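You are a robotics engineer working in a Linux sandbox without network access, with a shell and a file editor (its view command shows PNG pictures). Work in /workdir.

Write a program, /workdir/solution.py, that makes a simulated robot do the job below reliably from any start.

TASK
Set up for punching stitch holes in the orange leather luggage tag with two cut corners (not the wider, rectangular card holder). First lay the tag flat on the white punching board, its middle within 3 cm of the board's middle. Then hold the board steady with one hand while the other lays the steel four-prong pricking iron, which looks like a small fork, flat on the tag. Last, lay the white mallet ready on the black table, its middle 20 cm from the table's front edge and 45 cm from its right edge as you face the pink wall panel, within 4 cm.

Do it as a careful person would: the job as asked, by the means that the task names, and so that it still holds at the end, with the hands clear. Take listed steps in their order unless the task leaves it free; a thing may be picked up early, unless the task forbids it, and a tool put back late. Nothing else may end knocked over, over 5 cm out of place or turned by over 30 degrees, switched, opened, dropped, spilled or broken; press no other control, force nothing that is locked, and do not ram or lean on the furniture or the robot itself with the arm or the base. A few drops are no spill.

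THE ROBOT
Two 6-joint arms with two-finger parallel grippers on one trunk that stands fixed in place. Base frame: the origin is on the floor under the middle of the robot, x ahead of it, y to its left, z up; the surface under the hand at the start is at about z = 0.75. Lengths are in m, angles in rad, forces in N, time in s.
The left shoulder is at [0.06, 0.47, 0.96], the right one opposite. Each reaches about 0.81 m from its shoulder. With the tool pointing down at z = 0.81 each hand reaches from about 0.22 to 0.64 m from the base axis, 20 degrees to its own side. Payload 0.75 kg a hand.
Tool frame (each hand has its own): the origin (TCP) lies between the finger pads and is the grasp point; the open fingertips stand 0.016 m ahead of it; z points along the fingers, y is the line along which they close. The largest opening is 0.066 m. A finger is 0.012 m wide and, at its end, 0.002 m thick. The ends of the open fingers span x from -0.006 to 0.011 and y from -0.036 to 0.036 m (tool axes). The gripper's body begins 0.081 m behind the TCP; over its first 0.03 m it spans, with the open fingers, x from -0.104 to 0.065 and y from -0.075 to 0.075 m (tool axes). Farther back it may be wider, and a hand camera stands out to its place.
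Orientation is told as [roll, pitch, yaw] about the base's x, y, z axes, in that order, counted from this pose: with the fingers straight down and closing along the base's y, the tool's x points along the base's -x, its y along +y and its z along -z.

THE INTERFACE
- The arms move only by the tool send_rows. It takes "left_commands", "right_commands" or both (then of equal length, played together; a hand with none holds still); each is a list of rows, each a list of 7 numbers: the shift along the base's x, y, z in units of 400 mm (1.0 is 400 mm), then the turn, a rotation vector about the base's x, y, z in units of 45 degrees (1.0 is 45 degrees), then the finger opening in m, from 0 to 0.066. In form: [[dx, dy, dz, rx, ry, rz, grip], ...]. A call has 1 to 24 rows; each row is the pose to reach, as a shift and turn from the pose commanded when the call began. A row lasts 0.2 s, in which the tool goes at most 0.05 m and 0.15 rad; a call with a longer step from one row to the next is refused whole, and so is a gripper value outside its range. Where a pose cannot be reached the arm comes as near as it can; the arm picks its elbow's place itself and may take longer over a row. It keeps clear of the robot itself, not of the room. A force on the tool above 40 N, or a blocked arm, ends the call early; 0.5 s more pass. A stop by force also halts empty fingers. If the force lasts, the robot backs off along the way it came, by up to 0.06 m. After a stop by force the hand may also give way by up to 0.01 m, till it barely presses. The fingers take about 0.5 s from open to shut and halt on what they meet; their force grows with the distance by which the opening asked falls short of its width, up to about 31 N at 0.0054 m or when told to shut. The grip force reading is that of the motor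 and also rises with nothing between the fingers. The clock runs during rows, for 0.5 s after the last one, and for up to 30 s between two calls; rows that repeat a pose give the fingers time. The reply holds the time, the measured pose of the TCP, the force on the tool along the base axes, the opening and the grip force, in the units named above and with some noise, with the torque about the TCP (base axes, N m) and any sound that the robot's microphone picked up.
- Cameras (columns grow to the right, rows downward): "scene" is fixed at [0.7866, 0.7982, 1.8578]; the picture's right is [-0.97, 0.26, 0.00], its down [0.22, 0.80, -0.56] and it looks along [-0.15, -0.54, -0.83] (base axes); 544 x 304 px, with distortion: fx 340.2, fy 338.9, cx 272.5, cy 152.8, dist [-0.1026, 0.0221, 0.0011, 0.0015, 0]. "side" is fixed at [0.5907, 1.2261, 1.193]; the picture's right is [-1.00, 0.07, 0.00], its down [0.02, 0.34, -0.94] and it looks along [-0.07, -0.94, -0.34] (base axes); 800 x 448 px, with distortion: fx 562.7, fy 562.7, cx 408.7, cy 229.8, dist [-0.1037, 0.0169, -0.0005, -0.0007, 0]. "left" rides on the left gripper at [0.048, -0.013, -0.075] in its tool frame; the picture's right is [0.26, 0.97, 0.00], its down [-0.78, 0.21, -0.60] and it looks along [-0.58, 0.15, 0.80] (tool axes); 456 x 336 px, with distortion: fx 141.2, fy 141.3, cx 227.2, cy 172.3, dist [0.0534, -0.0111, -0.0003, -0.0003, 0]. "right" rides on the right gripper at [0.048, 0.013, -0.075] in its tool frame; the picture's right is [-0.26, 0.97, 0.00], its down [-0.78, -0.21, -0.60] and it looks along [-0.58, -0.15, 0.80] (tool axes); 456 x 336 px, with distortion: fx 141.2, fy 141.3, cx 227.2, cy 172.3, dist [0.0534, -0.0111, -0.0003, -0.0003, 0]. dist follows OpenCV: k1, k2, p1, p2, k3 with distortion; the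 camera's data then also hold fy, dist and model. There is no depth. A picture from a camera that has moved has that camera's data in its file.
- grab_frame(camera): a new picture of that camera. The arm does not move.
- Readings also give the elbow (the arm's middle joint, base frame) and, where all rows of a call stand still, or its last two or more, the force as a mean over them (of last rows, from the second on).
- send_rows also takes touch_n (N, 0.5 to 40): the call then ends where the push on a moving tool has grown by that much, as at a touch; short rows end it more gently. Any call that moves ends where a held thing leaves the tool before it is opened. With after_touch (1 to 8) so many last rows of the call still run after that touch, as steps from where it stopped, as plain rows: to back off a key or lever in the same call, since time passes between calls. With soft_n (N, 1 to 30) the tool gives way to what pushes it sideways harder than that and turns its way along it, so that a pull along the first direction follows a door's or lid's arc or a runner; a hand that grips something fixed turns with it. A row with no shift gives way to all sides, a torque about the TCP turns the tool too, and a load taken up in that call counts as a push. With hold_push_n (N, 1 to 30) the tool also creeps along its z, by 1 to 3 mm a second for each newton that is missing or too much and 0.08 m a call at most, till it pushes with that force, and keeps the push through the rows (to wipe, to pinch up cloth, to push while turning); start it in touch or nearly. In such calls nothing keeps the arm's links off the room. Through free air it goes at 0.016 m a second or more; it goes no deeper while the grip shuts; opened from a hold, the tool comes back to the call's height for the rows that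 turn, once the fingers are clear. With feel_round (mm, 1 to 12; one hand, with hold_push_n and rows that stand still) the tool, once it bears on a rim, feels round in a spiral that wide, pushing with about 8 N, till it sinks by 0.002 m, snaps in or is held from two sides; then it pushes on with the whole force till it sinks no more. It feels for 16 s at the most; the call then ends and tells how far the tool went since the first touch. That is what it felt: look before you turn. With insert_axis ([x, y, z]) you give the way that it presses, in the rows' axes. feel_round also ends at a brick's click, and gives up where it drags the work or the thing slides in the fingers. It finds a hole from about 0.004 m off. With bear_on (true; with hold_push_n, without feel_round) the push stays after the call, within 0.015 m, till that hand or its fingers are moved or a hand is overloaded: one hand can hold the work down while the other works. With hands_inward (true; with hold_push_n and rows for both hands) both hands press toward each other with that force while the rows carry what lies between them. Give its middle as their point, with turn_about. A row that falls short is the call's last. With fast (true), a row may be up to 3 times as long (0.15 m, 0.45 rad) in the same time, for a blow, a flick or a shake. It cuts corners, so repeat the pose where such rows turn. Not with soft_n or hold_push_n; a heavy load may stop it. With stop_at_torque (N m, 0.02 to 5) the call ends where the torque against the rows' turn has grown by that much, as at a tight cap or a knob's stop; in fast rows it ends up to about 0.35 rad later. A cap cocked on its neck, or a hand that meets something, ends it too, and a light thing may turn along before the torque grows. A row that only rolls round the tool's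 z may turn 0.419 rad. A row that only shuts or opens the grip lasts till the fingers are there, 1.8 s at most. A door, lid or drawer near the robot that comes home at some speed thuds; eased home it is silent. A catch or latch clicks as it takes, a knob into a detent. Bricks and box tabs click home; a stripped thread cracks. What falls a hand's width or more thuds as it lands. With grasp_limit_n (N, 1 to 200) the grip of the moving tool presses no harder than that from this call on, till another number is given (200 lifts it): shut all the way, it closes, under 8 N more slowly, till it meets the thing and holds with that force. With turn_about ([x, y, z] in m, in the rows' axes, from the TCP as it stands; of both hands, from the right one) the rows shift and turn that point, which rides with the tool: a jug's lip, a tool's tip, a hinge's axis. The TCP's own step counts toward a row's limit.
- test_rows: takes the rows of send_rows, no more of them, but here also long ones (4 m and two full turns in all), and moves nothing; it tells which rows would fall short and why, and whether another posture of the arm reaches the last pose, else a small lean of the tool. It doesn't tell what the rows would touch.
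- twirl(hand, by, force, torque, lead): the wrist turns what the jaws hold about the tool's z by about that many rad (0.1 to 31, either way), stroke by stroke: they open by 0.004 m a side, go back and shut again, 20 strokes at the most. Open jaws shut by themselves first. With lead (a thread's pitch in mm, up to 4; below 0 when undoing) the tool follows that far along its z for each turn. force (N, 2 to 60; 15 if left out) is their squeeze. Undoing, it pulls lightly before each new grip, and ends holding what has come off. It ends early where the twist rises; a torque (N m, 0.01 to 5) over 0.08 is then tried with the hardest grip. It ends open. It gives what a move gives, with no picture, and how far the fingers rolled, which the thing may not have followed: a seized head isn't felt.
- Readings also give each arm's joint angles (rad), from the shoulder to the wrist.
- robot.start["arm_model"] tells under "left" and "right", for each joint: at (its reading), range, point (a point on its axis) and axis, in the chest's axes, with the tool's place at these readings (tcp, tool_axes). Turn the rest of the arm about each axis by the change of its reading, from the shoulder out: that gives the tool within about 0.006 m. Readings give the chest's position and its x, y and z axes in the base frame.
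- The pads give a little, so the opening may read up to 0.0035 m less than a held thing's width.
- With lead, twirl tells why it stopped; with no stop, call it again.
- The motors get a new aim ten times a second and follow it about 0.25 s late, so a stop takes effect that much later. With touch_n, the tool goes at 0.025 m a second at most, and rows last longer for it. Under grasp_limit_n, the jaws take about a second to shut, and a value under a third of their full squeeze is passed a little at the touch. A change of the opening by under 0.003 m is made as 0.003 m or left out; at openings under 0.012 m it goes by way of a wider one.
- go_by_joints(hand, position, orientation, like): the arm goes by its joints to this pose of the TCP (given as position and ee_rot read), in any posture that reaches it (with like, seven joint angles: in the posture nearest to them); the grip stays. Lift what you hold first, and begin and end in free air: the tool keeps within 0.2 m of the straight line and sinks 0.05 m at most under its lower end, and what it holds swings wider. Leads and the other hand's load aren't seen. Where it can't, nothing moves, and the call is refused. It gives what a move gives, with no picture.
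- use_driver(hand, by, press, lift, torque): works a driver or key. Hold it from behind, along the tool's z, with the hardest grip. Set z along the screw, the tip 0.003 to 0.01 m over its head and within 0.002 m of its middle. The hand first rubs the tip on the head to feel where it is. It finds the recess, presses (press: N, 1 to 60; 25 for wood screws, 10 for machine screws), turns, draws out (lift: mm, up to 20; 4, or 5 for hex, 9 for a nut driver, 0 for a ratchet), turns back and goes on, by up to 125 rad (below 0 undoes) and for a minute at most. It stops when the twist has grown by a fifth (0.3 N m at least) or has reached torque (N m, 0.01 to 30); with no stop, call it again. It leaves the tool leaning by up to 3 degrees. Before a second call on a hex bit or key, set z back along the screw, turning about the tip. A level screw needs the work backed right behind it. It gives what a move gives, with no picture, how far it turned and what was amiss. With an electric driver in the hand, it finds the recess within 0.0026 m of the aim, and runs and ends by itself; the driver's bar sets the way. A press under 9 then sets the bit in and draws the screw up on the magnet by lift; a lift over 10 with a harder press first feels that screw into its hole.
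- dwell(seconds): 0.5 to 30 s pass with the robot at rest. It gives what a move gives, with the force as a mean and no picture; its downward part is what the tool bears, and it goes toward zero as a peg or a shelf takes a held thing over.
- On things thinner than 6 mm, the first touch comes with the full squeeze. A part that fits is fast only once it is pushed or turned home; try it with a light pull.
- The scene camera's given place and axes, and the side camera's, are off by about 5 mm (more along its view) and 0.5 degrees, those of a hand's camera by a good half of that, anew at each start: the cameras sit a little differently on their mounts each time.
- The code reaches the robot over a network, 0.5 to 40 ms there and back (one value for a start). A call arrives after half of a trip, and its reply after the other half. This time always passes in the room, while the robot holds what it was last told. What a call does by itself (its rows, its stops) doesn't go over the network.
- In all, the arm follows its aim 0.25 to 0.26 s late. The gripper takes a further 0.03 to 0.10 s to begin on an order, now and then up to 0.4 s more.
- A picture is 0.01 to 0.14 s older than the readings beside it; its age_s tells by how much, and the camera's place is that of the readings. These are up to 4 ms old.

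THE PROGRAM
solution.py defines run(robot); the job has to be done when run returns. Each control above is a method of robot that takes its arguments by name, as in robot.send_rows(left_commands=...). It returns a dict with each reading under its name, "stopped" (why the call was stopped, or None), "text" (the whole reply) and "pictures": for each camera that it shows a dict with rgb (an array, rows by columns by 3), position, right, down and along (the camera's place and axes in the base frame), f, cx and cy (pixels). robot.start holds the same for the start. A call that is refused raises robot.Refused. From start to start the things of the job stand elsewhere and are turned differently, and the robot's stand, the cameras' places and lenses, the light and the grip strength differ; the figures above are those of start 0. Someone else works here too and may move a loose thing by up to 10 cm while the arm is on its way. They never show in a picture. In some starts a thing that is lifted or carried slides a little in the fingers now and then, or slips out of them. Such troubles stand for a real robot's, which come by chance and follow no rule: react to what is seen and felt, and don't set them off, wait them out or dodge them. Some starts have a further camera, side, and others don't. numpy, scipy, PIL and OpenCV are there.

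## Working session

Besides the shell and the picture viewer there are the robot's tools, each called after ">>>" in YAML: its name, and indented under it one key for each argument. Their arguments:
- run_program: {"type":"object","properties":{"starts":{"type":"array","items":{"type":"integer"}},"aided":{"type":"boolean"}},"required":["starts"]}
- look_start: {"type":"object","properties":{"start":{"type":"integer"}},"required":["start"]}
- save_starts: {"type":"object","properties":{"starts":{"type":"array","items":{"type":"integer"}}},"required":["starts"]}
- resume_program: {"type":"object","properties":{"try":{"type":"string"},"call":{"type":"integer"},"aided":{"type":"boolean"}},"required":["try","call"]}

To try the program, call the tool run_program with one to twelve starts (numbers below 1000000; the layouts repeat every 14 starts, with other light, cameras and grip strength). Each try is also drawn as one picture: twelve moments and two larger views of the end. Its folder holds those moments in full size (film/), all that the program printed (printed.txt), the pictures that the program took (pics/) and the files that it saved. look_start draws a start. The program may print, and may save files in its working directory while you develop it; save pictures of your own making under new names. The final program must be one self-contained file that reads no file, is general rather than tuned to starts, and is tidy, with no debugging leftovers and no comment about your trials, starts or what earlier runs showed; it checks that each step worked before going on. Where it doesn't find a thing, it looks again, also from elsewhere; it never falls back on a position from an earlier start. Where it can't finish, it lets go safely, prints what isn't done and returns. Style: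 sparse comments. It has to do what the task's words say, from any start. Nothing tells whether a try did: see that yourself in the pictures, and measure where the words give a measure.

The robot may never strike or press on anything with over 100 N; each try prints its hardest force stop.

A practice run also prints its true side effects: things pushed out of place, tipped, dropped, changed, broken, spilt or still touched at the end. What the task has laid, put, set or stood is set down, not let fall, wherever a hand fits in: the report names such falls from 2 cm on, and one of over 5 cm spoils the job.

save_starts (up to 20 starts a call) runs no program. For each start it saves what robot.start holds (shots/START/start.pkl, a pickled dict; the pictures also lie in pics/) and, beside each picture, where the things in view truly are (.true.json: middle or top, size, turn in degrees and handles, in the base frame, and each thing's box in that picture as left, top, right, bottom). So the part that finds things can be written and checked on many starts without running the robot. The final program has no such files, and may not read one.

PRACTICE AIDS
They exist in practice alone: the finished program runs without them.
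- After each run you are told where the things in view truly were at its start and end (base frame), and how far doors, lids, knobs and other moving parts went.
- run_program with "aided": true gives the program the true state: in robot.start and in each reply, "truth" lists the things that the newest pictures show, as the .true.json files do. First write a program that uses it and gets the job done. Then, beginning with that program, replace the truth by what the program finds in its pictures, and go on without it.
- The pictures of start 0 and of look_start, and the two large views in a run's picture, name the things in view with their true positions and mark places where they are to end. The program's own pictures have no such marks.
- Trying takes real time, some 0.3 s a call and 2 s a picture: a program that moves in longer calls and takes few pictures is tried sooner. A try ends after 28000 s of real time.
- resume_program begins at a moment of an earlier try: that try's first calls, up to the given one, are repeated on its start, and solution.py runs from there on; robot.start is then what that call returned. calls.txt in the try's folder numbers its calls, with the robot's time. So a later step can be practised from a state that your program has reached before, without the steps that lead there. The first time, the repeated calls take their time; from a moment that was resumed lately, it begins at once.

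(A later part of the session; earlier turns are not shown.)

```bash
cd /workdir/dev && cat p2.py p3.py
```

```text
# ---------------------------------------------------------------- moving

class Arm:
    """One arm. Poses are true ones; the readings are corrected by the camera's joint offsets."""

    # Spheres (x, y, z, radius) in tool axes; a finger's y counts from its pad.
    FINGER = np.array([(0, 0.000, 0.011, 0.005), (0, 0.004, -0.006, 0.011), (0, 0.011, -0.026, 0.019),
                       (0, 0.017, -0.047, 0.025), (0, 0.019, -0.075, 0.026)])
    BODY = np.array([(0, 0.03, -0.085, 0.025), (0, -0.03, -0.085, 0.025), (0.05, 0.012, -0.081, 0.017),
                     (0.05, -0.012, -0.081, 0.017), (-0.012, 0, -0.125, 0.045), (-0.085, 0, -0.118, 0.035),
                     (0, 0, -0.165, 0.042), (0, 0, -0.2, 0.04)])
    LOW = np.array([-1.6, -0.6, 0.50, -1.7, 0.3, -2.9])
    HIGH = np.array([1.6, 1.33, 2.65, 1.7, 2.1, 2.9])
    SLACK = np.array([0, 0.04, 0, 0, 0, 0])     # what the shoulder loses to friction when it reverses

    def __init__(self, robot, name):
        start = robot.start
        self.robot, self.name = robot, name
        self.side = 1 if name == "left" else -1
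        self.chain = Chain(start["arm_model"][name], np.array(start["chest position"]))
        self.take(start)
        self.camera = Camera(name, start["pictures"][name], self.chain, self.reading[:3], tool_axes(self.reading))
        self.opening = OPEN
        self.home = self.chain.joints_at(np.array([0.34, 0.41 * self.side, 0.99, 0, 0, 0]))
        self.other = None

    def take(self, reply):
        self.reading = np.r_[reply[self.name + "_position"], reply[self.name + "_ee_rot"]]
        self.gap = reply[self.name + "_finger_gap"]
        self.stopped = reply["stopped"]
        dbg_force(self, reply)

    @property
    def joints(self):
        return self.chain.joints_at(self.reading) + self.camera.error[:6]

    @property
    def pose(self):
        return self.chain.pose(self.joints)

    def spheres(self, q, opening):
        """Centres and radii of spheres that cover the fingers, the hand and the forearm."""
        position, axes, _, points = self.chain.forward(q)
        finger = self.FINGER + [0, opening / 2, 0, 0]
        hand = np.vstack([finger, finger * [1, -1, 1, 1], self.BODY])
        centres = position[..., None, :] + hand[:, :3] @ np.swapaxes(axes, -1, -2)
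        share = np.array([0.15, 0.3, 0.5, 0.75])[:, None]
        forearm = points[3][..., None, :] * (1 - share) + points[2][..., None, :] * share
        return np.concatenate([centres, forearm], -2), np.r_[hand[:, 3], [0.038] * 4]

    def apart(self, q, others):
        """For each posture, the least distance from the other arm in any of its given postures."""
        centres, radii = self.spheres(q, OPEN)
        theirs, their_radii = self.other.spheres(np.atleast_2d(others), OPEN)
        gaps = cdist(centres.reshape(-1, 3), theirs.reshape(-1, 3)) - np.tile(their_radii, len(theirs))
        return (gaps.min(1).reshape(centres.shape[:-1]) - radii).min(-1)

    def strain(self, q):
        """A cost that grows toward the joints' limits."""
        margin = np.minimum(q - self.LOW, self.HIGH - q)
        cost = (np.maximum(1 - margin / [0.2, 0.1, 0.55, 0.3, 0.3, 0.35], 0) ** 3) @ [1, 1, 4, 1, 1, 1]
        return np.where(margin.min(-1) > 0, cost, np.inf)

    def send(self, q_path, opening=None, **options):
        """Play a path of joint values. Rows count from where the hand is, so its lag carries over."""
        if opening is not None:
            self.opening = opening
        poses = self.chain.pose(np.asarray(q_path) - self.camera.error[:6])
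        origin = self.reading
        for first in range(0, len(poses), 24):
            part = poses[first:first + 24]
            turns = Rotation.from_matrix(tool_axes(part) @ tool_axes(origin).T).as_rotvec()
            rows = np.c_[(part[:, :3] - origin[:3]) / 0.4, turns / (np.pi / 4), [self.opening] * len(part)]
            self.take(self.robot.send_rows(**{self.name + "_commands": rows.tolist()}, **options))
            if self.stopped:
                dbg("STOPPED", self.name, self.stopped)
                return False
            origin = part[-1]
        return True

    def play(self, q_path, step=0.035, **options):
        """Follow a finely drawn path, easing in and out, at up to step metres a row."""
        q_path = np.vstack([self.joints, q_path])
        position, axes = self.chain.forward(q_path)[:2]
        turns = Rotation.from_matrix(axes[1:] @ np.swapaxes(axes[:-1], 1, 2)).magnitude()
        rows = np.r_[0, np.cumsum(np.maximum(norm(np.diff(position, axis=0)) / step,
                                             turns / min(0.13, 6 * step)) + 1e-9)]
        pace = np.ones(int(np.ceil(rows[-1])))
        if len(pace) > 2:
            pace = np.r_[1 / 3, 2 / 3, pace[2:], 2 / 3, 1 / 3]
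        marks = np.cumsum(pace) / pace.sum() * rows[-1]
        return self.send(np.stack([np.interp(marks, rows, joint) for joint in q_path.T], -1), **options)

    def line(self, target):
        start = self.pose
        change = np.r_[target[:5] - start[:5], wrap(target[5] - start[5])]
        return self.chain.joints_at(start + np.linspace(0, 1, 12)[:, None] * change)

    def slide(self, target, step=0.02, **options):
        return self.play(self.line(target), step, **options)

    def set_opening(self, opening, **options):
        return self.send([self.joints] * 3, opening, **options)

    def lower(self, target):
        """Go down to a pose; friction makes the hand fall short, so the rest is sent again."""
        for _ in range(3):
            if self.pose[2] < target[2] + 0.004:
                break
            self.slide(target, 0.015)

    def touch_down(self, target):
        """Go down until the hand stalls, then take the load off. Tells how far above the target it stands."""
        for height in (0.02, 0.009):
            self.lower(raised(target, height))
        dbg("  before touch", self.name, np.r_[(self.pose - target)[:3], wrap(self.pose - target)[3:]] * 1e3)
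        way, lost = self.pose[2] - target[2] + 0.0005, 0.0
        for _ in range(8):
            before = self.pose[2]
            self.slide(raised(self.pose, -way), 0.004)
            lost = max(lost + way - (before - self.pose[2]), 0)
            dbg("  press", (self.pose - target)[:3] * 1e3, lost * 1e3, self.force)
            if self.stopped or lost > 0.002:
                break
            way = 0.002
        if not self.stopped:
            self.slide(raised(self.pose, lost - 0.0005), 0.004)
            dbg("  eased", (self.pose - target)[:3] * 1e3, self.force)
        return self.pose[2] - target[2]

    def rise(self, target):
        """Leave a surface, taking up the shoulder's slack first so that the fingers do not drag."""
        return self.play(self.line(target) - self.SLACK, 0.012)


def raised(pose, height):
    return pose + np.multiply.outer(height, [0, 0, 1, 0, 0, 0])


def hovering(pose, height):
    """Above a pose, and drawn back from it if the hand leans forward, so that its camera sees the spot."""
    pose = raised(pose, height)
    pose[..., :2] += heading(pose[..., 5]) * height * np.minimum(pose[..., 4:5], 0)
    return pose


def grip_poses(place, floor, grip):
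    """Poses that pinch a thing with the fingertips on the floor. A grip is offset, half turn and lean."""
    offset, flip, lean = np.moveaxis(grip, -1, 0)
    yaw = place[..., 2] + flip
    corner = 0.006 * np.clip(lean / 0.25, -1, 1)
    ahead = corner * np.cos(lean) - TIP * np.sin(lean)
    xy = place[..., :2] + offset[..., None] * heading(place[..., 2]) - ahead[..., None] * heading(yaw)
    z = floor + TIP * np.cos(lean) + corner * np.sin(lean)
    return np.stack(np.broadcast_arrays(xy[..., 0], xy[..., 1], z, 0.0, lean, yaw), -1)


# ---------------------------------------------------------------- planning

Move = namedtuple("Move", "arm grip goal final")
Drag = namedtuple("Drag", "arm pose shift")


class Scene:
    """Where the things lie, and which ways to move them keep clear of everything."""

    def __init__(self, arms):
        self.arms = arms
        self.place, self.plane = {}, {}
        self.table = None
        self.doubt = 0.0        # grows with each miss, so that the next plan differs
        self.random = np.random.default_rng(0)

    def top(self, shape):
        return self.plane[shape][0] + shape.top

    def bases(self, shape):
        """The flat things that a thing may lie on."""
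        return [base for base in {BOARD: [], TAG: [BOARD]}.get(shape, [BOARD, TAG]) if base in self.place]

    def ground(self, shape, points, margin=0.0):
        height = np.full(points.shape[:-1], TABLE_Z)
        for base in self.bases(shape):
            height = np.maximum(height, self.top(base) * (base.distance(self.place[base], points) < margin))
        return height

    def rest(self, shape, place, margin=0.0):
        """The plane in which a thing comes to rest; it leans where only a part lies on the board."""
        balance = shape.offsets[0] * heading(place[2]) if len(shape.offsets) else np.zeros(2)
        points = np.vstack([balance, turn(shape.points, place[2])])
        ground = self.ground(shape, points + place[:2], margin)
        if ground.max() == ground[0]:
            return np.r_[ground[0], 0, 0]
        rows = np.c_[np.ones(len(points)), points]
        return linprog(rows[0], -rows, -ground, bounds=[(None, None), (-0.6, 0.6), (-0.6, 0.6)]).x

    def underside(self, shape, points):
        return self.plane[shape][0] + (points - self.place[shape][:2]) @ self.plane[shape][1:]

    def clearance(self, arm, q, opening, held=None):
        """The least distance from the shelf, the table and the things; the fingers may touch flat ones."""
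        centres, radii = arm.spheres(q, opening)
        body = 2 * len(arm.FINGER)
        gaps = [box_distance(centres - (SHELF_LOW + SHELF_HIGH) / 2, (SHELF_HIGH - SHELF_LOW) / 2) - radii - 0.006,
                (centres[..., 2] - radii - TABLE_Z - 0.012)[..., body:]]
        for shape, place in self.place.items():
            local = at_height(to_local(place, centres[..., :2]), centres[..., 2] - self.plane[shape][0])
            for x, *half in shape.boxes[1:] if shape is held else shape.boxes:
                gap = box_distance(local - [x, 0, 0], [*half, shape.top]) - radii
                gaps.append(gap[..., body:] - 0.006 if shape in (BOARD, TAG) else gap)
        return np.concatenate(gaps, -1).min(-1)

    def pose_costs(self, arm, poses, opening, held=None):
        """Costs of reaching poses from above."""
        q = arm.chain.joints_at(poses)
        cost = arm.strain(q)
        ok = cost < np.inf
        gap = self.clearance(arm, q[ok], opening, held)
        above = arm.chain.joints_at(hovering(poses[ok], HOVER))
        gap = np.minimum(gap, self.clearance(arm, above, OPEN))
        cost[ok] += np.where(gap > 0, 2 * np.maximum(1 - gap / 0.012, 0) ** 2, np.inf) + 0.2 * arm.strain(above)
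        return cost

    def grips(self, shape):
        grips = combinations(shape.offsets, [0, np.pi], np.linspace(-0.75, 0.75, 11))
        cost = 0.4 * ((grips[:, 0] - shape.offsets[0]) / 0.012) ** 2 + 1.5 * grips[:, 2] ** 2 + 4 * grips[:, 2] ** 6
        return grips, cost + self.doubt * self.random.random(len(grips))

    def pick_poses(self, shape, grips):
        """The poses for grips where the thing lies, and how far above its underside the fingertips stop."""
        across = np.r_[np.linspace(-0.5, 0.5, 9) * (shape.opening + 0.004), np.array([-0.5, 0.5]) * shape.width.mean()]
        sweep = to_world(self.place[shape], np.stack(np.broadcast_arrays(grips[:, :1], across), -1))
        floor = self.ground(shape, sweep, 0.005).max(-1)
        return grip_poses(self.place[shape], floor, grips), floor - self.underside(shape, sweep[:, -2:]).min(-1)

    def pick_costs(self, arm, shape, grips):
        poses, shortfall = self.pick_poses(shape, grips)
        cost = self.pose_costs(arm, poses, shape.opening, shape) + 2 * (np.maximum(shortfall, 0) / shape.rim) ** 2
        return np.where(shortfall < shape.rim, cost, np.inf)

    def put_costs(self, arm, shape, grips, goals):
        """Costs by goal and grip. A goal is a place, its floor and its own cost."""
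        poses = grip_poses(goals[:, None, :3], goals[:, None, 3], grips)
        return self.pose_costs(arm, poses, shape.opening, shape) + goals[:, None, 4]

    def on_table(self, shape, places, cost):
        """Goals for those of the places where a thing lies free on the table."""
        outline = to_world(places, shape.points)
        gaps = [-TABLE.distance(self.table, outline), outline[..., 0] - SHELF_HIGH[0] - 0.01]
        gaps += [other.distance(place, outline) for other, place in self.place.items() if other is not shape]
        gap = np.min(gaps, (0, 2))
        cost = cost + 2 * np.maximum(1 - gap / 0.03, 0) ** 2
        return np.c_[places, np.full(len(places), TABLE_Z), cost][gap > 0.01]

    def mallet_spot(self):
        return to_world(self.table, [[0.20, 0.45] - TABLE.half_size])[0]

    def iron_goals(self, tag, floor):
        shift, flip, skew = combinations([0, -0.01, 0.01], [0, np.pi], np.linspace(-0.4, 0.4, 5)).T
        xy = tag[:2] + shift[:, None] * heading(tag[2])
        return np.c_[xy, tag[2] + flip + skew, np.full(len(xy), floor), (shift / 0.012) ** 2 + (skew / 0.35) ** 2]

    def goals(self, shape):
        if shape is IRON:
            return self.iron_goals(self.place[TAG], self.top(TAG))
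        steps = combinations([0, -1, 1], [0, -1, 1], np.arange(24) * np.pi / 12)
        cost = 0.6 * norm(steps[:, :2]) ** 2
        if shape is MALLET:
            return self.on_table(MALLET, steps * [0.01, 0.01, 1] + [*self.mallet_spot(), 0], cost)
        places = steps * [0.008, 0.008, 1] + self.place[BOARD]
        cost += 0.3 * np.sin(steps[:, 2]) ** 2
        if IRON in self.place:
            # The tag's turn decides how the hand must stand that brings the iron.
            grips, grip_cost = self.grips(IRON)
            later = np.array([np.c_[places + [0, 0, flip], np.tile([self.top(BOARD) + TAG.top, 0], (len(places), 1))]
                              for flip in (0, np.pi)])
            totals = [grip_cost + self.pick_costs(arm, IRON, grips) + self.put_costs(arm, IRON, grips, goals)
                      for arm in self.arms for goals in later]
            cost += np.minimum(np.min(totals, (0, 2)), 5)
        return np.c_[places, np.full(len(places), self.top(BOARD)), cost]

    def carry_path(self, shape, move):
        """Poses that carry a thing low over the table, round the tag where they can, or None."""
        start, arm = self.place[shape], move.arm
        share = np.linspace(0, 1, 25)[:, None]
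        swing = wrap(move.goal[2] - start[2])
        floor = self.pick_poses(shape, move.grip[None])[0][0, 2] - grip_poses(start, 0, move.grip)[2]
        droop = max(floor - self.underside(shape, to_world(start, shape.corners)).min(), 0)
        best, least = None, np.inf
        for yaw, bow in combinations([swing, swing - 2 * np.pi * np.sign(swing)], [0, -0.05, 0.05, -0.1, 0.1]):
            places = start + share * [*(move.goal[:2] - start[:2]), yaw] + np.sin(np.pi * share) * [bow, 0, 0]
            places[:, 0] += np.maximum(SHELF_HIGH[0] + 0.015 - to_world(places, shape.corners)[..., 0].min(1), 0)
            outline = to_world(places, shape.points)
            over = {other: other.distance(place, outline).min(1) < 0.02
                    for other, place in self.place.items() if other is not shape}
            height = max([move.goal[3]] + [self.top(other) for other in over if over[other].any()]) + droop
            poses = grip_poses(places, max(height, floor) + 0.016, move.grip)
            q = arm.chain.joints_at(poses)
            if np.abs(np.diff(q, axis=0)).max() > 1 or self.clearance(arm, q, shape.opening, shape).min() < 0:
                continue
            cost = arm.strain(q).max() + 3 * abs(bow) + 0.1 * abs(yaw)
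            cost += 3 * over[TAG].mean() if shape is MALLET else 0
            if cost < least:
                best, least = poses, cost
        return best

    def best_move(self, shape, options, goals, final):
        """The cheapest move with a clear path. Options hold an arm, its grips, and costs by goal and grip."""
        costs = np.array([cost for _, _, cost in options])
        for index in np.argsort(costs, axis=None)[:60]:
            k, goal, grip = np.unravel_index(index, costs.shape)
            move = Move(options[k][0], options[k][1][grip], goals[goal], final)
            if costs.flat[index] < np.inf and self.carry_path(shape, move) is not None:
                return costs.flat[index], move
        return np.inf, None

    def leg_costs(self, arm, shape, grips, goals):
        """As put_costs, with a little for the turn on the way."""
        roll = [arm.chain.joints_at(grip_poses(place, TABLE_Z, grips))[..., 5]
                for place in (self.place[shape], goals[:, None, :3])]
        return self.put_costs(arm, shape, grips, goals) + 0.06 * (roll[1] - roll[0]) ** 2

    def plan(self, shape):
        """A move to the thing's goal, or to a spot on the way where a hand can take it anew, or a drag."""
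        goals = self.goals(shape)
        if not len(goals):
            raise Trouble("the %s's place is not free" % shape.name)
        grips, grip_cost = self.grips(shape)
        picks = [grip_cost + self.pick_costs(arm, shape, grips) for arm in self.arms]
        options = [(arm, grips, pick + self.leg_costs(arm, shape, grips, goals)) for arm, pick in zip(self.arms, picks)]
        cost, move = self.best_move(shape, options, goals, True)
        cost -= goals[:, 4].min()
        dbg("direct", shape.name, cost)
        if cost > np.min(picks) + RELAY_COST:
            front = self.table[0] - TABLE.half_size[0]
            places = combinations(front + np.arange(0.04, 0.27, 0.025), np.arange(-0.24, 0.25, 0.025),
                                  np.arange(18) * np.pi / 9)
            spots = self.on_table(shape, places, 0.0)
            puts = [self.put_costs(arm, shape, grips, spots) for arm in self.arms]
            onward = np.min([put + grip_cost + self.put_costs(arm, shape, grips, goals).min(0)
                             for arm, put in zip(self.arms, puts)], (0, 2)) - goals[:, 4].min()
            options = [(arm, grips, pick + put + onward[:, None]) for arm, pick, put in zip(self.arms, picks, puts)]
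            relay_cost, relay = self.best_move(shape, options, spots, False)
            dbg("relay", relay_cost)
            if relay_cost + RELAY_COST < cost:
                move = relay
        hardship = np.min(picks) + self.doubt if move else np.inf
        if hardship > DRAG_COST:
            drag_cost, drag = self.plan_drag(shape)
            dbg("drag?", hardship, drag_cost)
            if drag_cost + DRAG_COST < hardship:
                return drag
        return move

    def pressing_poses(self, spots, z):
        """Poses that put the shut fingertips on the spots, by spot and attitude, and the cost of each."""
        turns = combinations(np.linspace(-0.5, 0.5, 5), np.linspace(-0.7, 0.7, 7), np.arange(12) * np.pi / 6)
        poses = np.concatenate(np.broadcast_arrays(at_height(spots, z)[:, None], turns), -1)
        axes = tool_axes(poses)
        poses[..., :3] -= TIP * axes[..., 2]
        return poses, 2 * np.arccos(-axes[..., 2, 2]) ** 2 + self.doubt * self.random.random(poses.shape[:2])

    def plan_drag(self, shape):
        """A way to slide a thing under the fingertips to where it is easier to pinch, and its cost."""
        start = self.place[shape]
        angle, length = combinations(np.arange(16) * np.pi / 8, [0.03, 0.05, 0.075, 0.1]).T
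        goals = self.on_table(shape, start + at_height(heading(angle) * length[:, None], 0.0), 5 * length)
        ways = to_world(start + np.linspace(0, 1, 6)[:, None, None] * (goals[:, :3] - start), shape.points)
        for other, place in self.place.items():
            if other is not shape:
                gap = other.distance(place, ways).min(-1)
                goals[(gap < np.minimum(gap[0], 0.005) - 0.001).any(0), 4] = np.inf
        grips, grip_cost = self.grips(shape)
        onward = np.min([grip_cost + self.put_costs(arm, shape, grips, goals) for arm in self.arms], (0, 2))
        across = np.unique(max(shape.width[0] / 2 - 0.009, 0) * np.linspace(-1, 1, 5))
        local = combinations(np.linspace(-0.75, 0.75, 5) * shape.half_size[0], across)
        spots = to_world(start, local)
        poses, cost = self.pressing_poses(spots, self.underside(shape, spots) + shape.rim)
        beside = np.clip(1 - BOARD.distance(self.place[BOARD], spots) / 0.02, 0, 1)
        cost += (1.5 * norm(local / shape.half_size) ** 2 + 3 * beside ** 2)[:, None] + 0.5 * np.cos(poses[..., 5] - start[2]) ** 2
        poses, cost = poses.reshape(-1, 6), cost.ravel()
        least, best = np.inf, None
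        for arm in self.arms:
            pressing = cost + self.pose_costs(arm, poses, 0.0, shape)
            good = np.argsort(pressing)[:200]
            for k in np.argsort(onward)[:10]:
                shift = np.r_[goals[k, :2] - start[:2], 0, 0, 0, 0]
                total = onward[k] + pressing[good] + self.pose_costs(arm, poses[good] + shift, 0.0, shape)
                if total.min() < least:
                    least, best = total.min(), Drag(arm, poses[good[total.argmin()]], shift)
        return least, best

    def holding_pose(self, arm, busy):
        """A pose with shut fingers on the board's rim that leaves room for the other arm's postures."""
        spots = to_world(self.place[BOARD], combinations([-0.078, -0.04, 0, 0.04, 0.078], [-0.054, 0, 0.054]))
        free = TAG.distance(self.place[TAG], spots)
        poses, cost = self.pressing_poses(spots, self.top(BOARD) + 0.002)
        cost += np.where(free > 0.02, np.maximum(1 - free / 0.04, 0), np.inf)[:, None]
        poses = poses.reshape(-1, 6)
        cost = cost.ravel() + self.pose_costs(arm, poses, 0.0)
        ok = cost < np.inf
        gap = np.minimum(*[arm.apart(arm.chain.joints_at(raised(poses[ok], z)), busy) for z in (0, HOVER)])
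        cost[ok] += np.where(gap > 0.01, 5 * np.maximum(1 - gap / 0.07, 0) ** 2, np.inf)
        dbg("hold", cost.min(), poses[cost.argmin()], gap[cost[ok].argmin()] if ok.any() else None)
        return poses[cost.argmin()] if cost.min() < np.inf else None

    def viewpoints(self, arm, points):
        """Postures from which the hand's camera sees all the points past the fingers, the nearest first."""
        low, high = np.array([[-0.2, -0.08, 0.13, -0.4, -0.6, -np.pi], [0.15, 0.3, 0.28, 0.4, 0.3, np.pi]])
        poses = self.random.uniform(low, high, (4000, 6)) * [1, arm.side, 1, 1, 1, 1]
        poses[:, :3] += [*points.mean(0), TABLE_Z]
        axes = tool_axes(poses)
        sight = at_height(points, TABLE_Z) - (poses[:, :3] + axes @ arm.camera.mount)[:, None]
        across, down, along = np.moveaxis(sight @ (axes @ arm.camera.mount_axes), -1, 0)
        q = arm.chain.joints_at(poses)
        ok = ((np.abs(across) < 1.25 * along) & (down > -1.1 * along) & (down < -0.25 * along)).all(1)
        ok &= (arm.strain(q) < 0.9) & (self.clearance(arm, q, OPEN) > 0.04)
        ok &= arm.apart(q, arm.other.home) > 0.05
        return q[ok][np.argsort((norm(sight) ** 2 / -sight[..., 2]).max(1)[ok])]

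    def way(self, arm, goal):
        """A joint path through free air, arched as far as needed."""
        share = np.linspace(0, 1, 40)[:, None]
        best, most = None, -np.inf
        for arch in (0, 0.1, 0.2, 0.35, 0.5):
            q = arm.joints + share * (goal - arm.joints)
            q[:, 1:2] -= arch * np.sin(np.pi * share) ** 0.7
            low = arm.chain.forward(q)[0][:, 2] - TABLE_Z - 0.04
            gap = np.min([self.clearance(arm, q, OPEN), arm.apart(q, arm.other.joints) - 0.01, low], 0)
            # Near its ends a path need not be clearer than they are.
            spare = (gap - np.minimum(0.04, np.minimum(gap[0] + 0.1 * share[:, 0],
                                                       gap[-1] + 0.1 * (1 - share[:, 0])))).min()
            if spare > most:
                best, most = q, spare
            if spare > -0.003:
                break
        return best
```

```bash
cd /workdir/dev && cat p4.py rec.py lg.sh
```

```text
# ---------------------------------------------------------------- the job

def differs(shape, a, b, shift, angle):
    return norm(a[:2] - b[:2]) > shift or abs(wrap(a[2] - b[2], shape.period)) > angle


class Job(Scene):
    STEPS = {TAG: "the tag does not lie in the middle of the board",
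             IRON: "the pricking iron has not been laid on the tag with the board held steady",
             MALLET: "the mallet has not been laid at its place on the table"}
    MIDDLE = np.array([0.35, 0.05])     # of the space in front of the robot

    def __init__(self, robot):
        left, right = Arm(robot, "left"), Arm(robot, "right")
        left.other, right.other = right, left
        super().__init__([left, right])
        self.robot = robot
        self.fixed = [Camera(name, picture) for name, picture in robot.start["pictures"].items()
                      if name not in ("left", "right")]
        self.laid = []
        self.confirmed = False      # the thing does not show from close by, but was seen unmoved from elsewhere

    def look(self, camera, gap=OPEN):
        return View(camera, self.robot.grab_frame(camera=camera.name)["pictures"][camera.name], gap)

    def fixed_views(self):
        return [self.look(camera) for camera in self.fixed]

    def travel(self, arm, q):
        """Take an empty hand to a posture; tells whether it got there."""
        for _ in range(2):
            if arm.play(self.way(arm, q), opening=OPEN):
                break
        return norm(arm.pose[:3] - arm.chain.pose(q)[:3]) < 0.04

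    def park(self, arm):
        if np.abs(arm.joints - arm.home).max() > 0.25:
            self.travel(arm, arm.home)

    def view_from(self, arm, q):
        self.park(arm.other)
        self.travel(arm, q)
        return self.look(arm.camera, arm.gap)

    def sight(self, shape, views, centre=None, radius=0.13):
        """The best sighting of a thing within radius of centre. A partial one counts only at its known place."""
        known = self.place.get(shape)
        centre = known[:2] if centre is None else centre

        def sightings(centre, radius, least):
            return [s for view in views for s in detect(self, view, shape, centre, radius, least) if not self.mistaken(s)]

        found = sightings(centre, radius, 0.6 if shape is BOARD else 0.85)
        if not found and known is not None:
            found = [s for s in sightings(known[:2], 0.015, 0.45) if not differs(shape, s.place, known, 0.015, 0.2)]

        def merit(s):
            expected = known is not None and not differs(shape, s.place, known, 0.015, 0.2)
            return (s.score + 0.1 * expected) ** 2 / np.sqrt(max(s.grain, 0.001))

        return max(found, default=None, key=merit)

    def mistaken(self, sighting):
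        """Whether what looks like the iron is the mallet's handle."""
        return (sighting.shape is IRON and MALLET in self.place
                and MALLET.distance(self.place[MALLET], to_world(sighting.place, IRON.points)).mean() < 0.005)

    def note(self, sighting):
        shape, place = sighting.shape, sighting.place.copy()
        if shape in self.place:
            place[2] = self.place[shape][2] + wrap(place[2] - self.place[shape][2], shape.period)
        self.place[shape], self.plane[shape] = place, sighting.plane

    def spot(self, shape, views, centre=None, radius=0.13):
        """Note where a thing lies if the views show it."""
        sighting = self.sight(shape, views, centre, radius)
        if sighting:
            self.note(sighting)
        dbg_spot(shape, sighting, self)
        return sighting is not None

    def has_moved(self, shape, views):
        """Whether the views show a thing well away from where it was."""
        sighting = self.sight(shape, views)
        dbg("has_moved", shape.name, sighting and (sighting.place - self.place[shape]))
        moved = sighting is not None and differs(shape, sighting.place, self.place[shape], 0.015, 0.15)
        if moved:
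            self.note(sighting)
        return moved

    def search(self, shape):
        """Look for a thing with the hands' cameras: round its last place, then all over the table."""
        last = self.place[shape][:2] if shape in self.place else self.MIDDLE
        spots = combinations([0.27, 0.4, 0.53], np.linspace(-0.42, 0.48, 7))
        spots = spots[np.argsort(norm(spots - last))]
        for spot in [last] * 3 + list(spots) * 2:
            arm = self.arms[int(spot[1] < self.random.uniform(-0.08, 0.08))]
            postures = self.viewpoints(arm, spot + combinations([-0.06, 0.06], [-0.06, 0.06]))[:8]
            if len(postures):
                views = [self.view_from(arm, self.random.choice(postures))]
                if self.spot(shape, views, spot, 0.18):
                    return
        raise Trouble("the %s is not to be found" % shape.name)

    def calibrate(self):
        """Look at the board from many postures to learn the arms' and cameras' errors."""
        views, board = self.fixed_views(), self.place[BOARD]
        sightings = list(filter(None, [self.sight(BOARD, [view]) for view in views]))
        for arm in self.arms:
            postures = self.viewpoints(arm, to_world(board, BOARD.corners))
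            for q in sorted(most_varied(postures, 6), key=lambda q: arm.side * q[5]):
                views.append(self.view_from(arm, q))
                sighting = self.sight(BOARD, views[-1:])
                if sighting:
                    sightings.append(sighting)
                    arm.camera.fits += 1
                    adjust(sightings, board)
            views.append(self.view_from(arm, arm.home))
            dbg("calibrated", arm.name, len(postures), arm.camera.fits, np.degrees(arm.camera.error[:6]), board)
        for view in views:
            view.update()
        after = self.fixed_views()
        if min(arm.camera.fits for arm in self.arms) < 4 or self.has_moved(BOARD, after):
            return None
        return views + after

    def survey(self):
        cameras = self.fixed + [arm.camera for arm in self.arms]
        self.spot(BOARD, [View(camera, self.robot.start["pictures"][camera.name]) for camera in cameras],
                  self.MIDDLE, 0.35)
        for arm in self.arms:
            self.park(arm)
        for attempt in range(3):
            if attempt or BOARD not in self.place:
                self.search(BOARD)
            views = self.calibrate()
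            if views:
                break
            for camera in cameras:
                camera.error[:], camera.fits = 0, 0
        else:
            raise Trouble("the board is not seen well enough")
        for corner in combinations([-0.1, 0.1], [-0.45, 0.45]):
            self.table = find_table(views, self.place[BOARD])
            if self.table is not None:
                break
            arm = self.arms[int(corner[1] < 0)]
            for q in most_varied(self.viewpoints(arm, (self.place[BOARD][:2] + corner)[None]), 2):
                views.append(self.view_from(arm, q))
        else:
            raise Trouble("the table's edges are not to be found")
        for shape in (TAG, MALLET, IRON):
            if not self.spot(shape, views, self.MIDDLE, 0.5):
                self.search(shape)

    def lift_off(self, arm):
        """Raise a hand from the table or the board, then open it."""
        above = hovering(arm.pose, HOVER + 0.01)
        arm.rise(raised(arm.pose, 0.03))
        arm.slide(above, opening=OPEN)

    def let_go(self, arm):
        arm.set_opening(min(OPEN, max(arm.gap + 0.009, 0.016)))
        self.lift_off(arm)

    def find_under(self, arm, shape):
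        if not self.spot(shape, [self.look(arm.camera, arm.gap)]):
            self.search(shape)

    def close_in(self, shape, arm, target):
        """Lower the open hand toward the pose that target gives; tells whether the thing still lies as planned."""
        planned, confirmed, self.confirmed = self.place[shape], self.confirmed, False
        self.park(arm.other)
        if not self.travel(arm, arm.chain.joints_at(hovering(target(), HOVER + 0.015))):
            self.doubt += 1
            return False
        for height in (HOVER, 0.03):
            arm.lower(hovering(target(), height))
            views = [self.look(arm.camera, arm.gap)]
            found = self.spot(shape, views)
            if shape is not MALLET and norm(self.place[MALLET][:2] - self.place[shape][:2]) < 0.15:
                self.has_moved(MALLET, views)
            if not (found or confirmed) or differs(shape, planned, self.place[shape], 0.02, 0.2):
                if height < HOVER:
                    self.lift_off(arm)
                if not found:
                    self.search(shape)
                    self.confirmed = not differs(shape, planned, self.place[shape], 0.012, 0.15)
                return False
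        return True

    def drag(self, shape, drag):
        """Slide a thing over the table under the shut fingertips."""
        arm, planned = drag.arm, self.place[shape]

        def target():
            return np.r_[to_world(self.place[shape], to_local(planned, [drag.pose[:2]]))[0], drag.pose[2:]]

        if not self.close_in(shape, arm, target):
            return
        arm.set_opening(0.0)
        height = arm.touch_down(target())
        dbg("DRAG", shape.name, arm.name, drag.pose, drag.shift, height)
        if height < 0.009:
            arm.send([arm.joints] * 4, hold_push_n=4, insert_axis=[0, 0, -1])
            dbg("pressed", (arm.pose - target())[:3] * 1e3, arm.force)
            arm.slide(arm.pose + drag.shift, 0.004, hold_push_n=4, insert_axis=[0, 0, -1], touch_n=24)
            dbg("dragged", (arm.pose - target() - drag.shift)[:3] * 1e3, arm.force)
        self.lift_off(arm)
        self.find_under(arm, shape)
        self.doubt = 0.0 if differs(shape, planned, self.place[shape], 0.015, 0.3) else self.doubt + 1
        self.has_moved(BOARD, [self.look(arm.camera, arm.gap)])

    def pinch(self, shape, move):
        """Tells whether the fingers hold the thing."""
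        arm = move.arm

        def target():
            return self.pick_poses(shape, move.grip[None])[0][0]

        if not self.close_in(shape, arm, target):
            return False
        if self.pick_costs(arm, shape, move.grip[None])[0] == np.inf or self.carry_path(shape, move) is None:
            self.doubt += 0.5
            self.lift_off(arm)
            return False
        arm.opening = shape.opening
        height = arm.touch_down(target())
        if height < 0.009:
            arm.set_opening(0.0, grasp_limit_n=shape.squeeze)
            if arm.gap > shape.width[1]:
                dbg("again", arm.gap)
                arm.set_opening(0.0, grasp_limit_n=shape.squeeze + 8)
        dbg("pinch", shape.name, height, arm.gap)
        if height < 0.009 and self.holds(arm, shape):
            return True
        self.doubt += 0.5
        self.let_go(arm)
        self.find_under(arm, shape)
        return False

    def holds(self, arm, shape):
        return shape.width[0] < arm.gap < shape.width[1]

    def hold_board(self, arm, busy):
        """Press the board down with shut fingers; tells whether they bear on it, with nothing moved meanwhile."""
        pose = self.holding_pose(arm, busy)
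        if pose is None or not self.travel(arm, arm.chain.joints_at(raised(pose, HOVER))):
            self.doubt += 1
            return False
        views = [self.look(arm.camera, arm.gap)] + self.fixed_views()
        if any([self.has_moved(BOARD, views), self.has_moved(TAG, views)]):
            return False
        arm.opening = 0.0
        height = arm.touch_down(pose)
        dbg("hold", height, arm.pose, arm.force)
        if not -0.009 < height < 0.007:
            self.doubt += 1
            self.lift_off(arm)
            return False
        arm.send([arm.joints] * 5, hold_push_n=6, bear_on=True, insert_axis=[0, 0, -1])
        dbg("bear", arm.pose, arm.force, arm.stopped)
        return True

    def carry(self, shape, move, path):
        """Lift a pinched thing, take it along the path and set it down; tells whether it came all the way."""
        arm = move.arm
        arrived = arm.rise(path[0]) and self.holds(arm, shape)
        dbg("lifted", arm.gap, (arm.pose - path[0]) * 1e3)
        arrived = arrived and arm.play(arm.chain.joints_at(path), 0.02) and self.holds(arm, shape)
        dbg("carried", arm.gap, (arm.pose - path[-1]) * 1e3)
        if arrived:
            arm.touch_down(grip_poses(move.goal[:3], move.goal[3], move.grip))
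        elif arm.gap > shape.width[0]:
            self.set_down(arm)
        arrived = arrived and self.holds(arm, shape)
        dbg("put", arm.gap, arrived)
        yaw = arm.pose[5] - move.grip[1]
        self.place[shape] = np.r_[arm.pose[:2] - grip_poses(np.r_[0, 0, yaw], 0, move.grip)[:2], yaw]
        self.let_go(arm)
        return arrived

    def set_down(self, arm):
        """Lower what a hand holds onto whatever is below it."""
        pose = arm.pose
        floor = self.ground(MALLET, pose[:2])
        arm.touch_down(np.r_[pose[:2], floor + TIP * np.cos(pose[4]), pose[3:]])

    def transfer(self, shape):
        """One go at moving a thing to its goal or toward it."""
        for _ in range(3):
            move = self.plan(shape)
            if move:
                break
            self.search(shape)
        else:
            raise Trouble("the %s lies where the fingers cannot take it" % shape.name)
        if isinstance(move, Drag):
            self.drag(shape, move)
            return
        arm = move.arm
        dbg("PLAN", shape.name, arm.name, move.grip, move.goal, move.final)
        if not self.pinch(shape, move):
            return
        path = self.carry_path(shape, move)
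        steady = shape is IRON and move.final
        if steady:
            busy = arm.chain.joints_at(np.vstack([path[::2], raised(path[-1], -0.016), hovering(path[-1], HOVER)]))
            ready = self.hold_board(arm.other, busy)
        else:
            ready = not (shape is TAG and self.has_moved(BOARD, self.fixed_views()))
        if not ready:
            self.let_go(arm)
            return
        arrived = self.carry(shape, move, path)
        if steady:
            dbg("holder", arm.other.pose, arm.other.force)
            self.lift_off(arm.other)
            self.park(arm.other)
        self.find_under(arm, shape)
        if arrived and move.final:
            self.laid.append(shape)
            self.doubt = 0.0
            if shape is not MALLET:
                self.review(arm)

    def review(self, arm):
        """Look afresh at the board and what lies on it."""
        postures = self.viewpoints(arm, to_world(self.place[BOARD], 0.8 * BOARD.corners))
        views = [self.view_from(arm, q) for q in postures[:1]]
        for shape in [BOARD] + [shape for shape in self.laid if shape is not MALLET]:
            if not self.spot(shape, views):
                self.search(shape)

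    def in_place(self, shape):
        place = self.place[shape]
        if shape is TAG:
            return norm(place[:2] - self.place[BOARD][:2]) < 0.022
        if shape is IRON:
            ends = to_local(self.place[TAG], to_world(place, [(0.03, 0), (-0.03, 0)]))
            return (np.abs(ends) < [0.052, 0.024]).all()
        return norm(place[:2] - self.mallet_spot()) < 0.027 and self.plane[MALLET][0] == TABLE_Z

    def next_thing(self):
        """The thing of the first step that is not done; the steps after it have to follow it again."""
        for k, shape in enumerate(self.STEPS):
            if shape not in self.laid or not self.in_place(shape):
                del self.laid[k:]
                return shape
        return None

    def work(self):
        self.survey()
        for _ in range(40):
            shape = self.next_thing()
            if shape is None:
                self.review(self.arms[0])
                if self.next_thing() is None:
                    return
            else:
                self.transfer(shape)
        raise Trouble("too many attempts went wrong")

    def withdraw(self):
        """Set down whatever is still held and take both hands away."""
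        for arm in self.arms:
            if arm.opening == 0 and arm.gap > IRON.width[0]:
                self.set_down(arm)
                self.let_go(arm)
            elif arm.pose[2] < TABLE_Z + HOVER:
                self.lift_off(arm)
        for arm in self.arms:
            self.park(arm)


def most_varied(postures, count):
    spread = postures * [2, 1, 1, 1.5, 1.5, 0.6]
    chosen = []
    for _ in range(min(count, len(postures))):
        chosen.append(np.argmax(cdist(spread, spread[chosen] if chosen else spread.mean(0)[None]).min(1)))
    return postures[chosen]


def run(robot):
    job = Job(robot)
    try:
        job.work()
    except (Trouble, robot.Refused) as trouble:
        print("Stopped:", trouble)
    job.withdraw()
    job.next_thing()
    left = [text for shape, text in job.STEPS.items() if shape not in job.laid]
    print("Not done: " + "; ".join(left) + "." if left else "The tag, the pricking iron and the mallet are laid out.")


# ======== dev recorder
import pickle as _pk, traceback as _tb
class _Rec:
    def __init__(s, robot):
        s._r=robot; s.start=robot.start; s.Refused=robot.Refused; s.log=[]; s.t=0
    def __getattr__(s,n):
        def f(**k):
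            try: r=getattr(s._r,n)(**k)
            except s._r.Refused as e:
                s.log.append((n,k,e)); raise
            s.t=r.get('time',s.t)
            s.log.append((n,k,r))
            if n=='grab_frame' and r.get('truth'): dbg_truth(r['truth'])
            return r
        return f
_run=run
_LOG=[]
def dbg(*a):
    _LOG.append('%3d %5.1f '%(len(_R.log),_R.t)+' '.join(np.array2string(x,precision=3,suppress_small=True,max_line_width=200) if isinstance(x,np.ndarray) else ('%.4f'%x if isinstance(x,float) else str(x)) for x in a))
_TR={}
def dbg_truth(T):
    for t in (T['things'] if isinstance(T,dict) else T):
        if 'centre' in t and t['name'] in('leather luggage tag','punching board','four-prong pricking iron','mallet'):
            v=np.r_[t['centre'],t['yaw'],t.get('tilt',0)]; o=_TR.get(t['name'])
            if o is None or (abs(v-o)>[.0015,.0015,.0015,1.5,1.5]).any(): dbg('TRUE',t['name'][:10],v); _TR[t['name']]=v
def dbg_force(arm,reply):
    arm.force=np.array(reply[arm.name+'_contact_force'])
    o=getattr(arm,'other',None)
    if o is not None and o.opening==0 and o.gap<.003: dbg('   other',np.array(reply[o.name+'_position'])-o.reading[:3],np.array(reply[o.name+'_contact_force']))
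def dbg_spot(shape,s,job):
    dbg('spot',shape.name,*((s.view.camera.name,s.place,'z %.1f sl %.2f score %.2f sup %.2f vis %.2f grain %.1f'%((s.plane[0]-.75)*1e3,norm(s.plane[1:]),s.score,s.support,s.visible,s.grain*1e3)) if s else ('NONE',)))
def run(robot):
    global _R
    _R=_Rec(robot)
    try: _run(_R)
    except Exception:
        dbg(_tb.format_exc()); raise
    finally:
        _pk.dump((robot.start,_R.log),open('rec.pkl','wb')); open('dbg.txt','w').write('\n'.join(_LOG)+'\n')
#!/bin/bash
# brief log of a run folder
grep -E 'PLAN|STOPPED|DRAG|again|NONE|drag\?|put .*False|pinch|hold |Trace|Error' $1/dbg.txt | grep -v ' hold [0-9.]* \[[^]]*\] 0' | sed 's/stopped in row \([0-9]*\) ([a-z ]*): /r\1 /; s/; the commanded.*//; s/(the readings.*//; s/pricking //' | cut -c1-120
```

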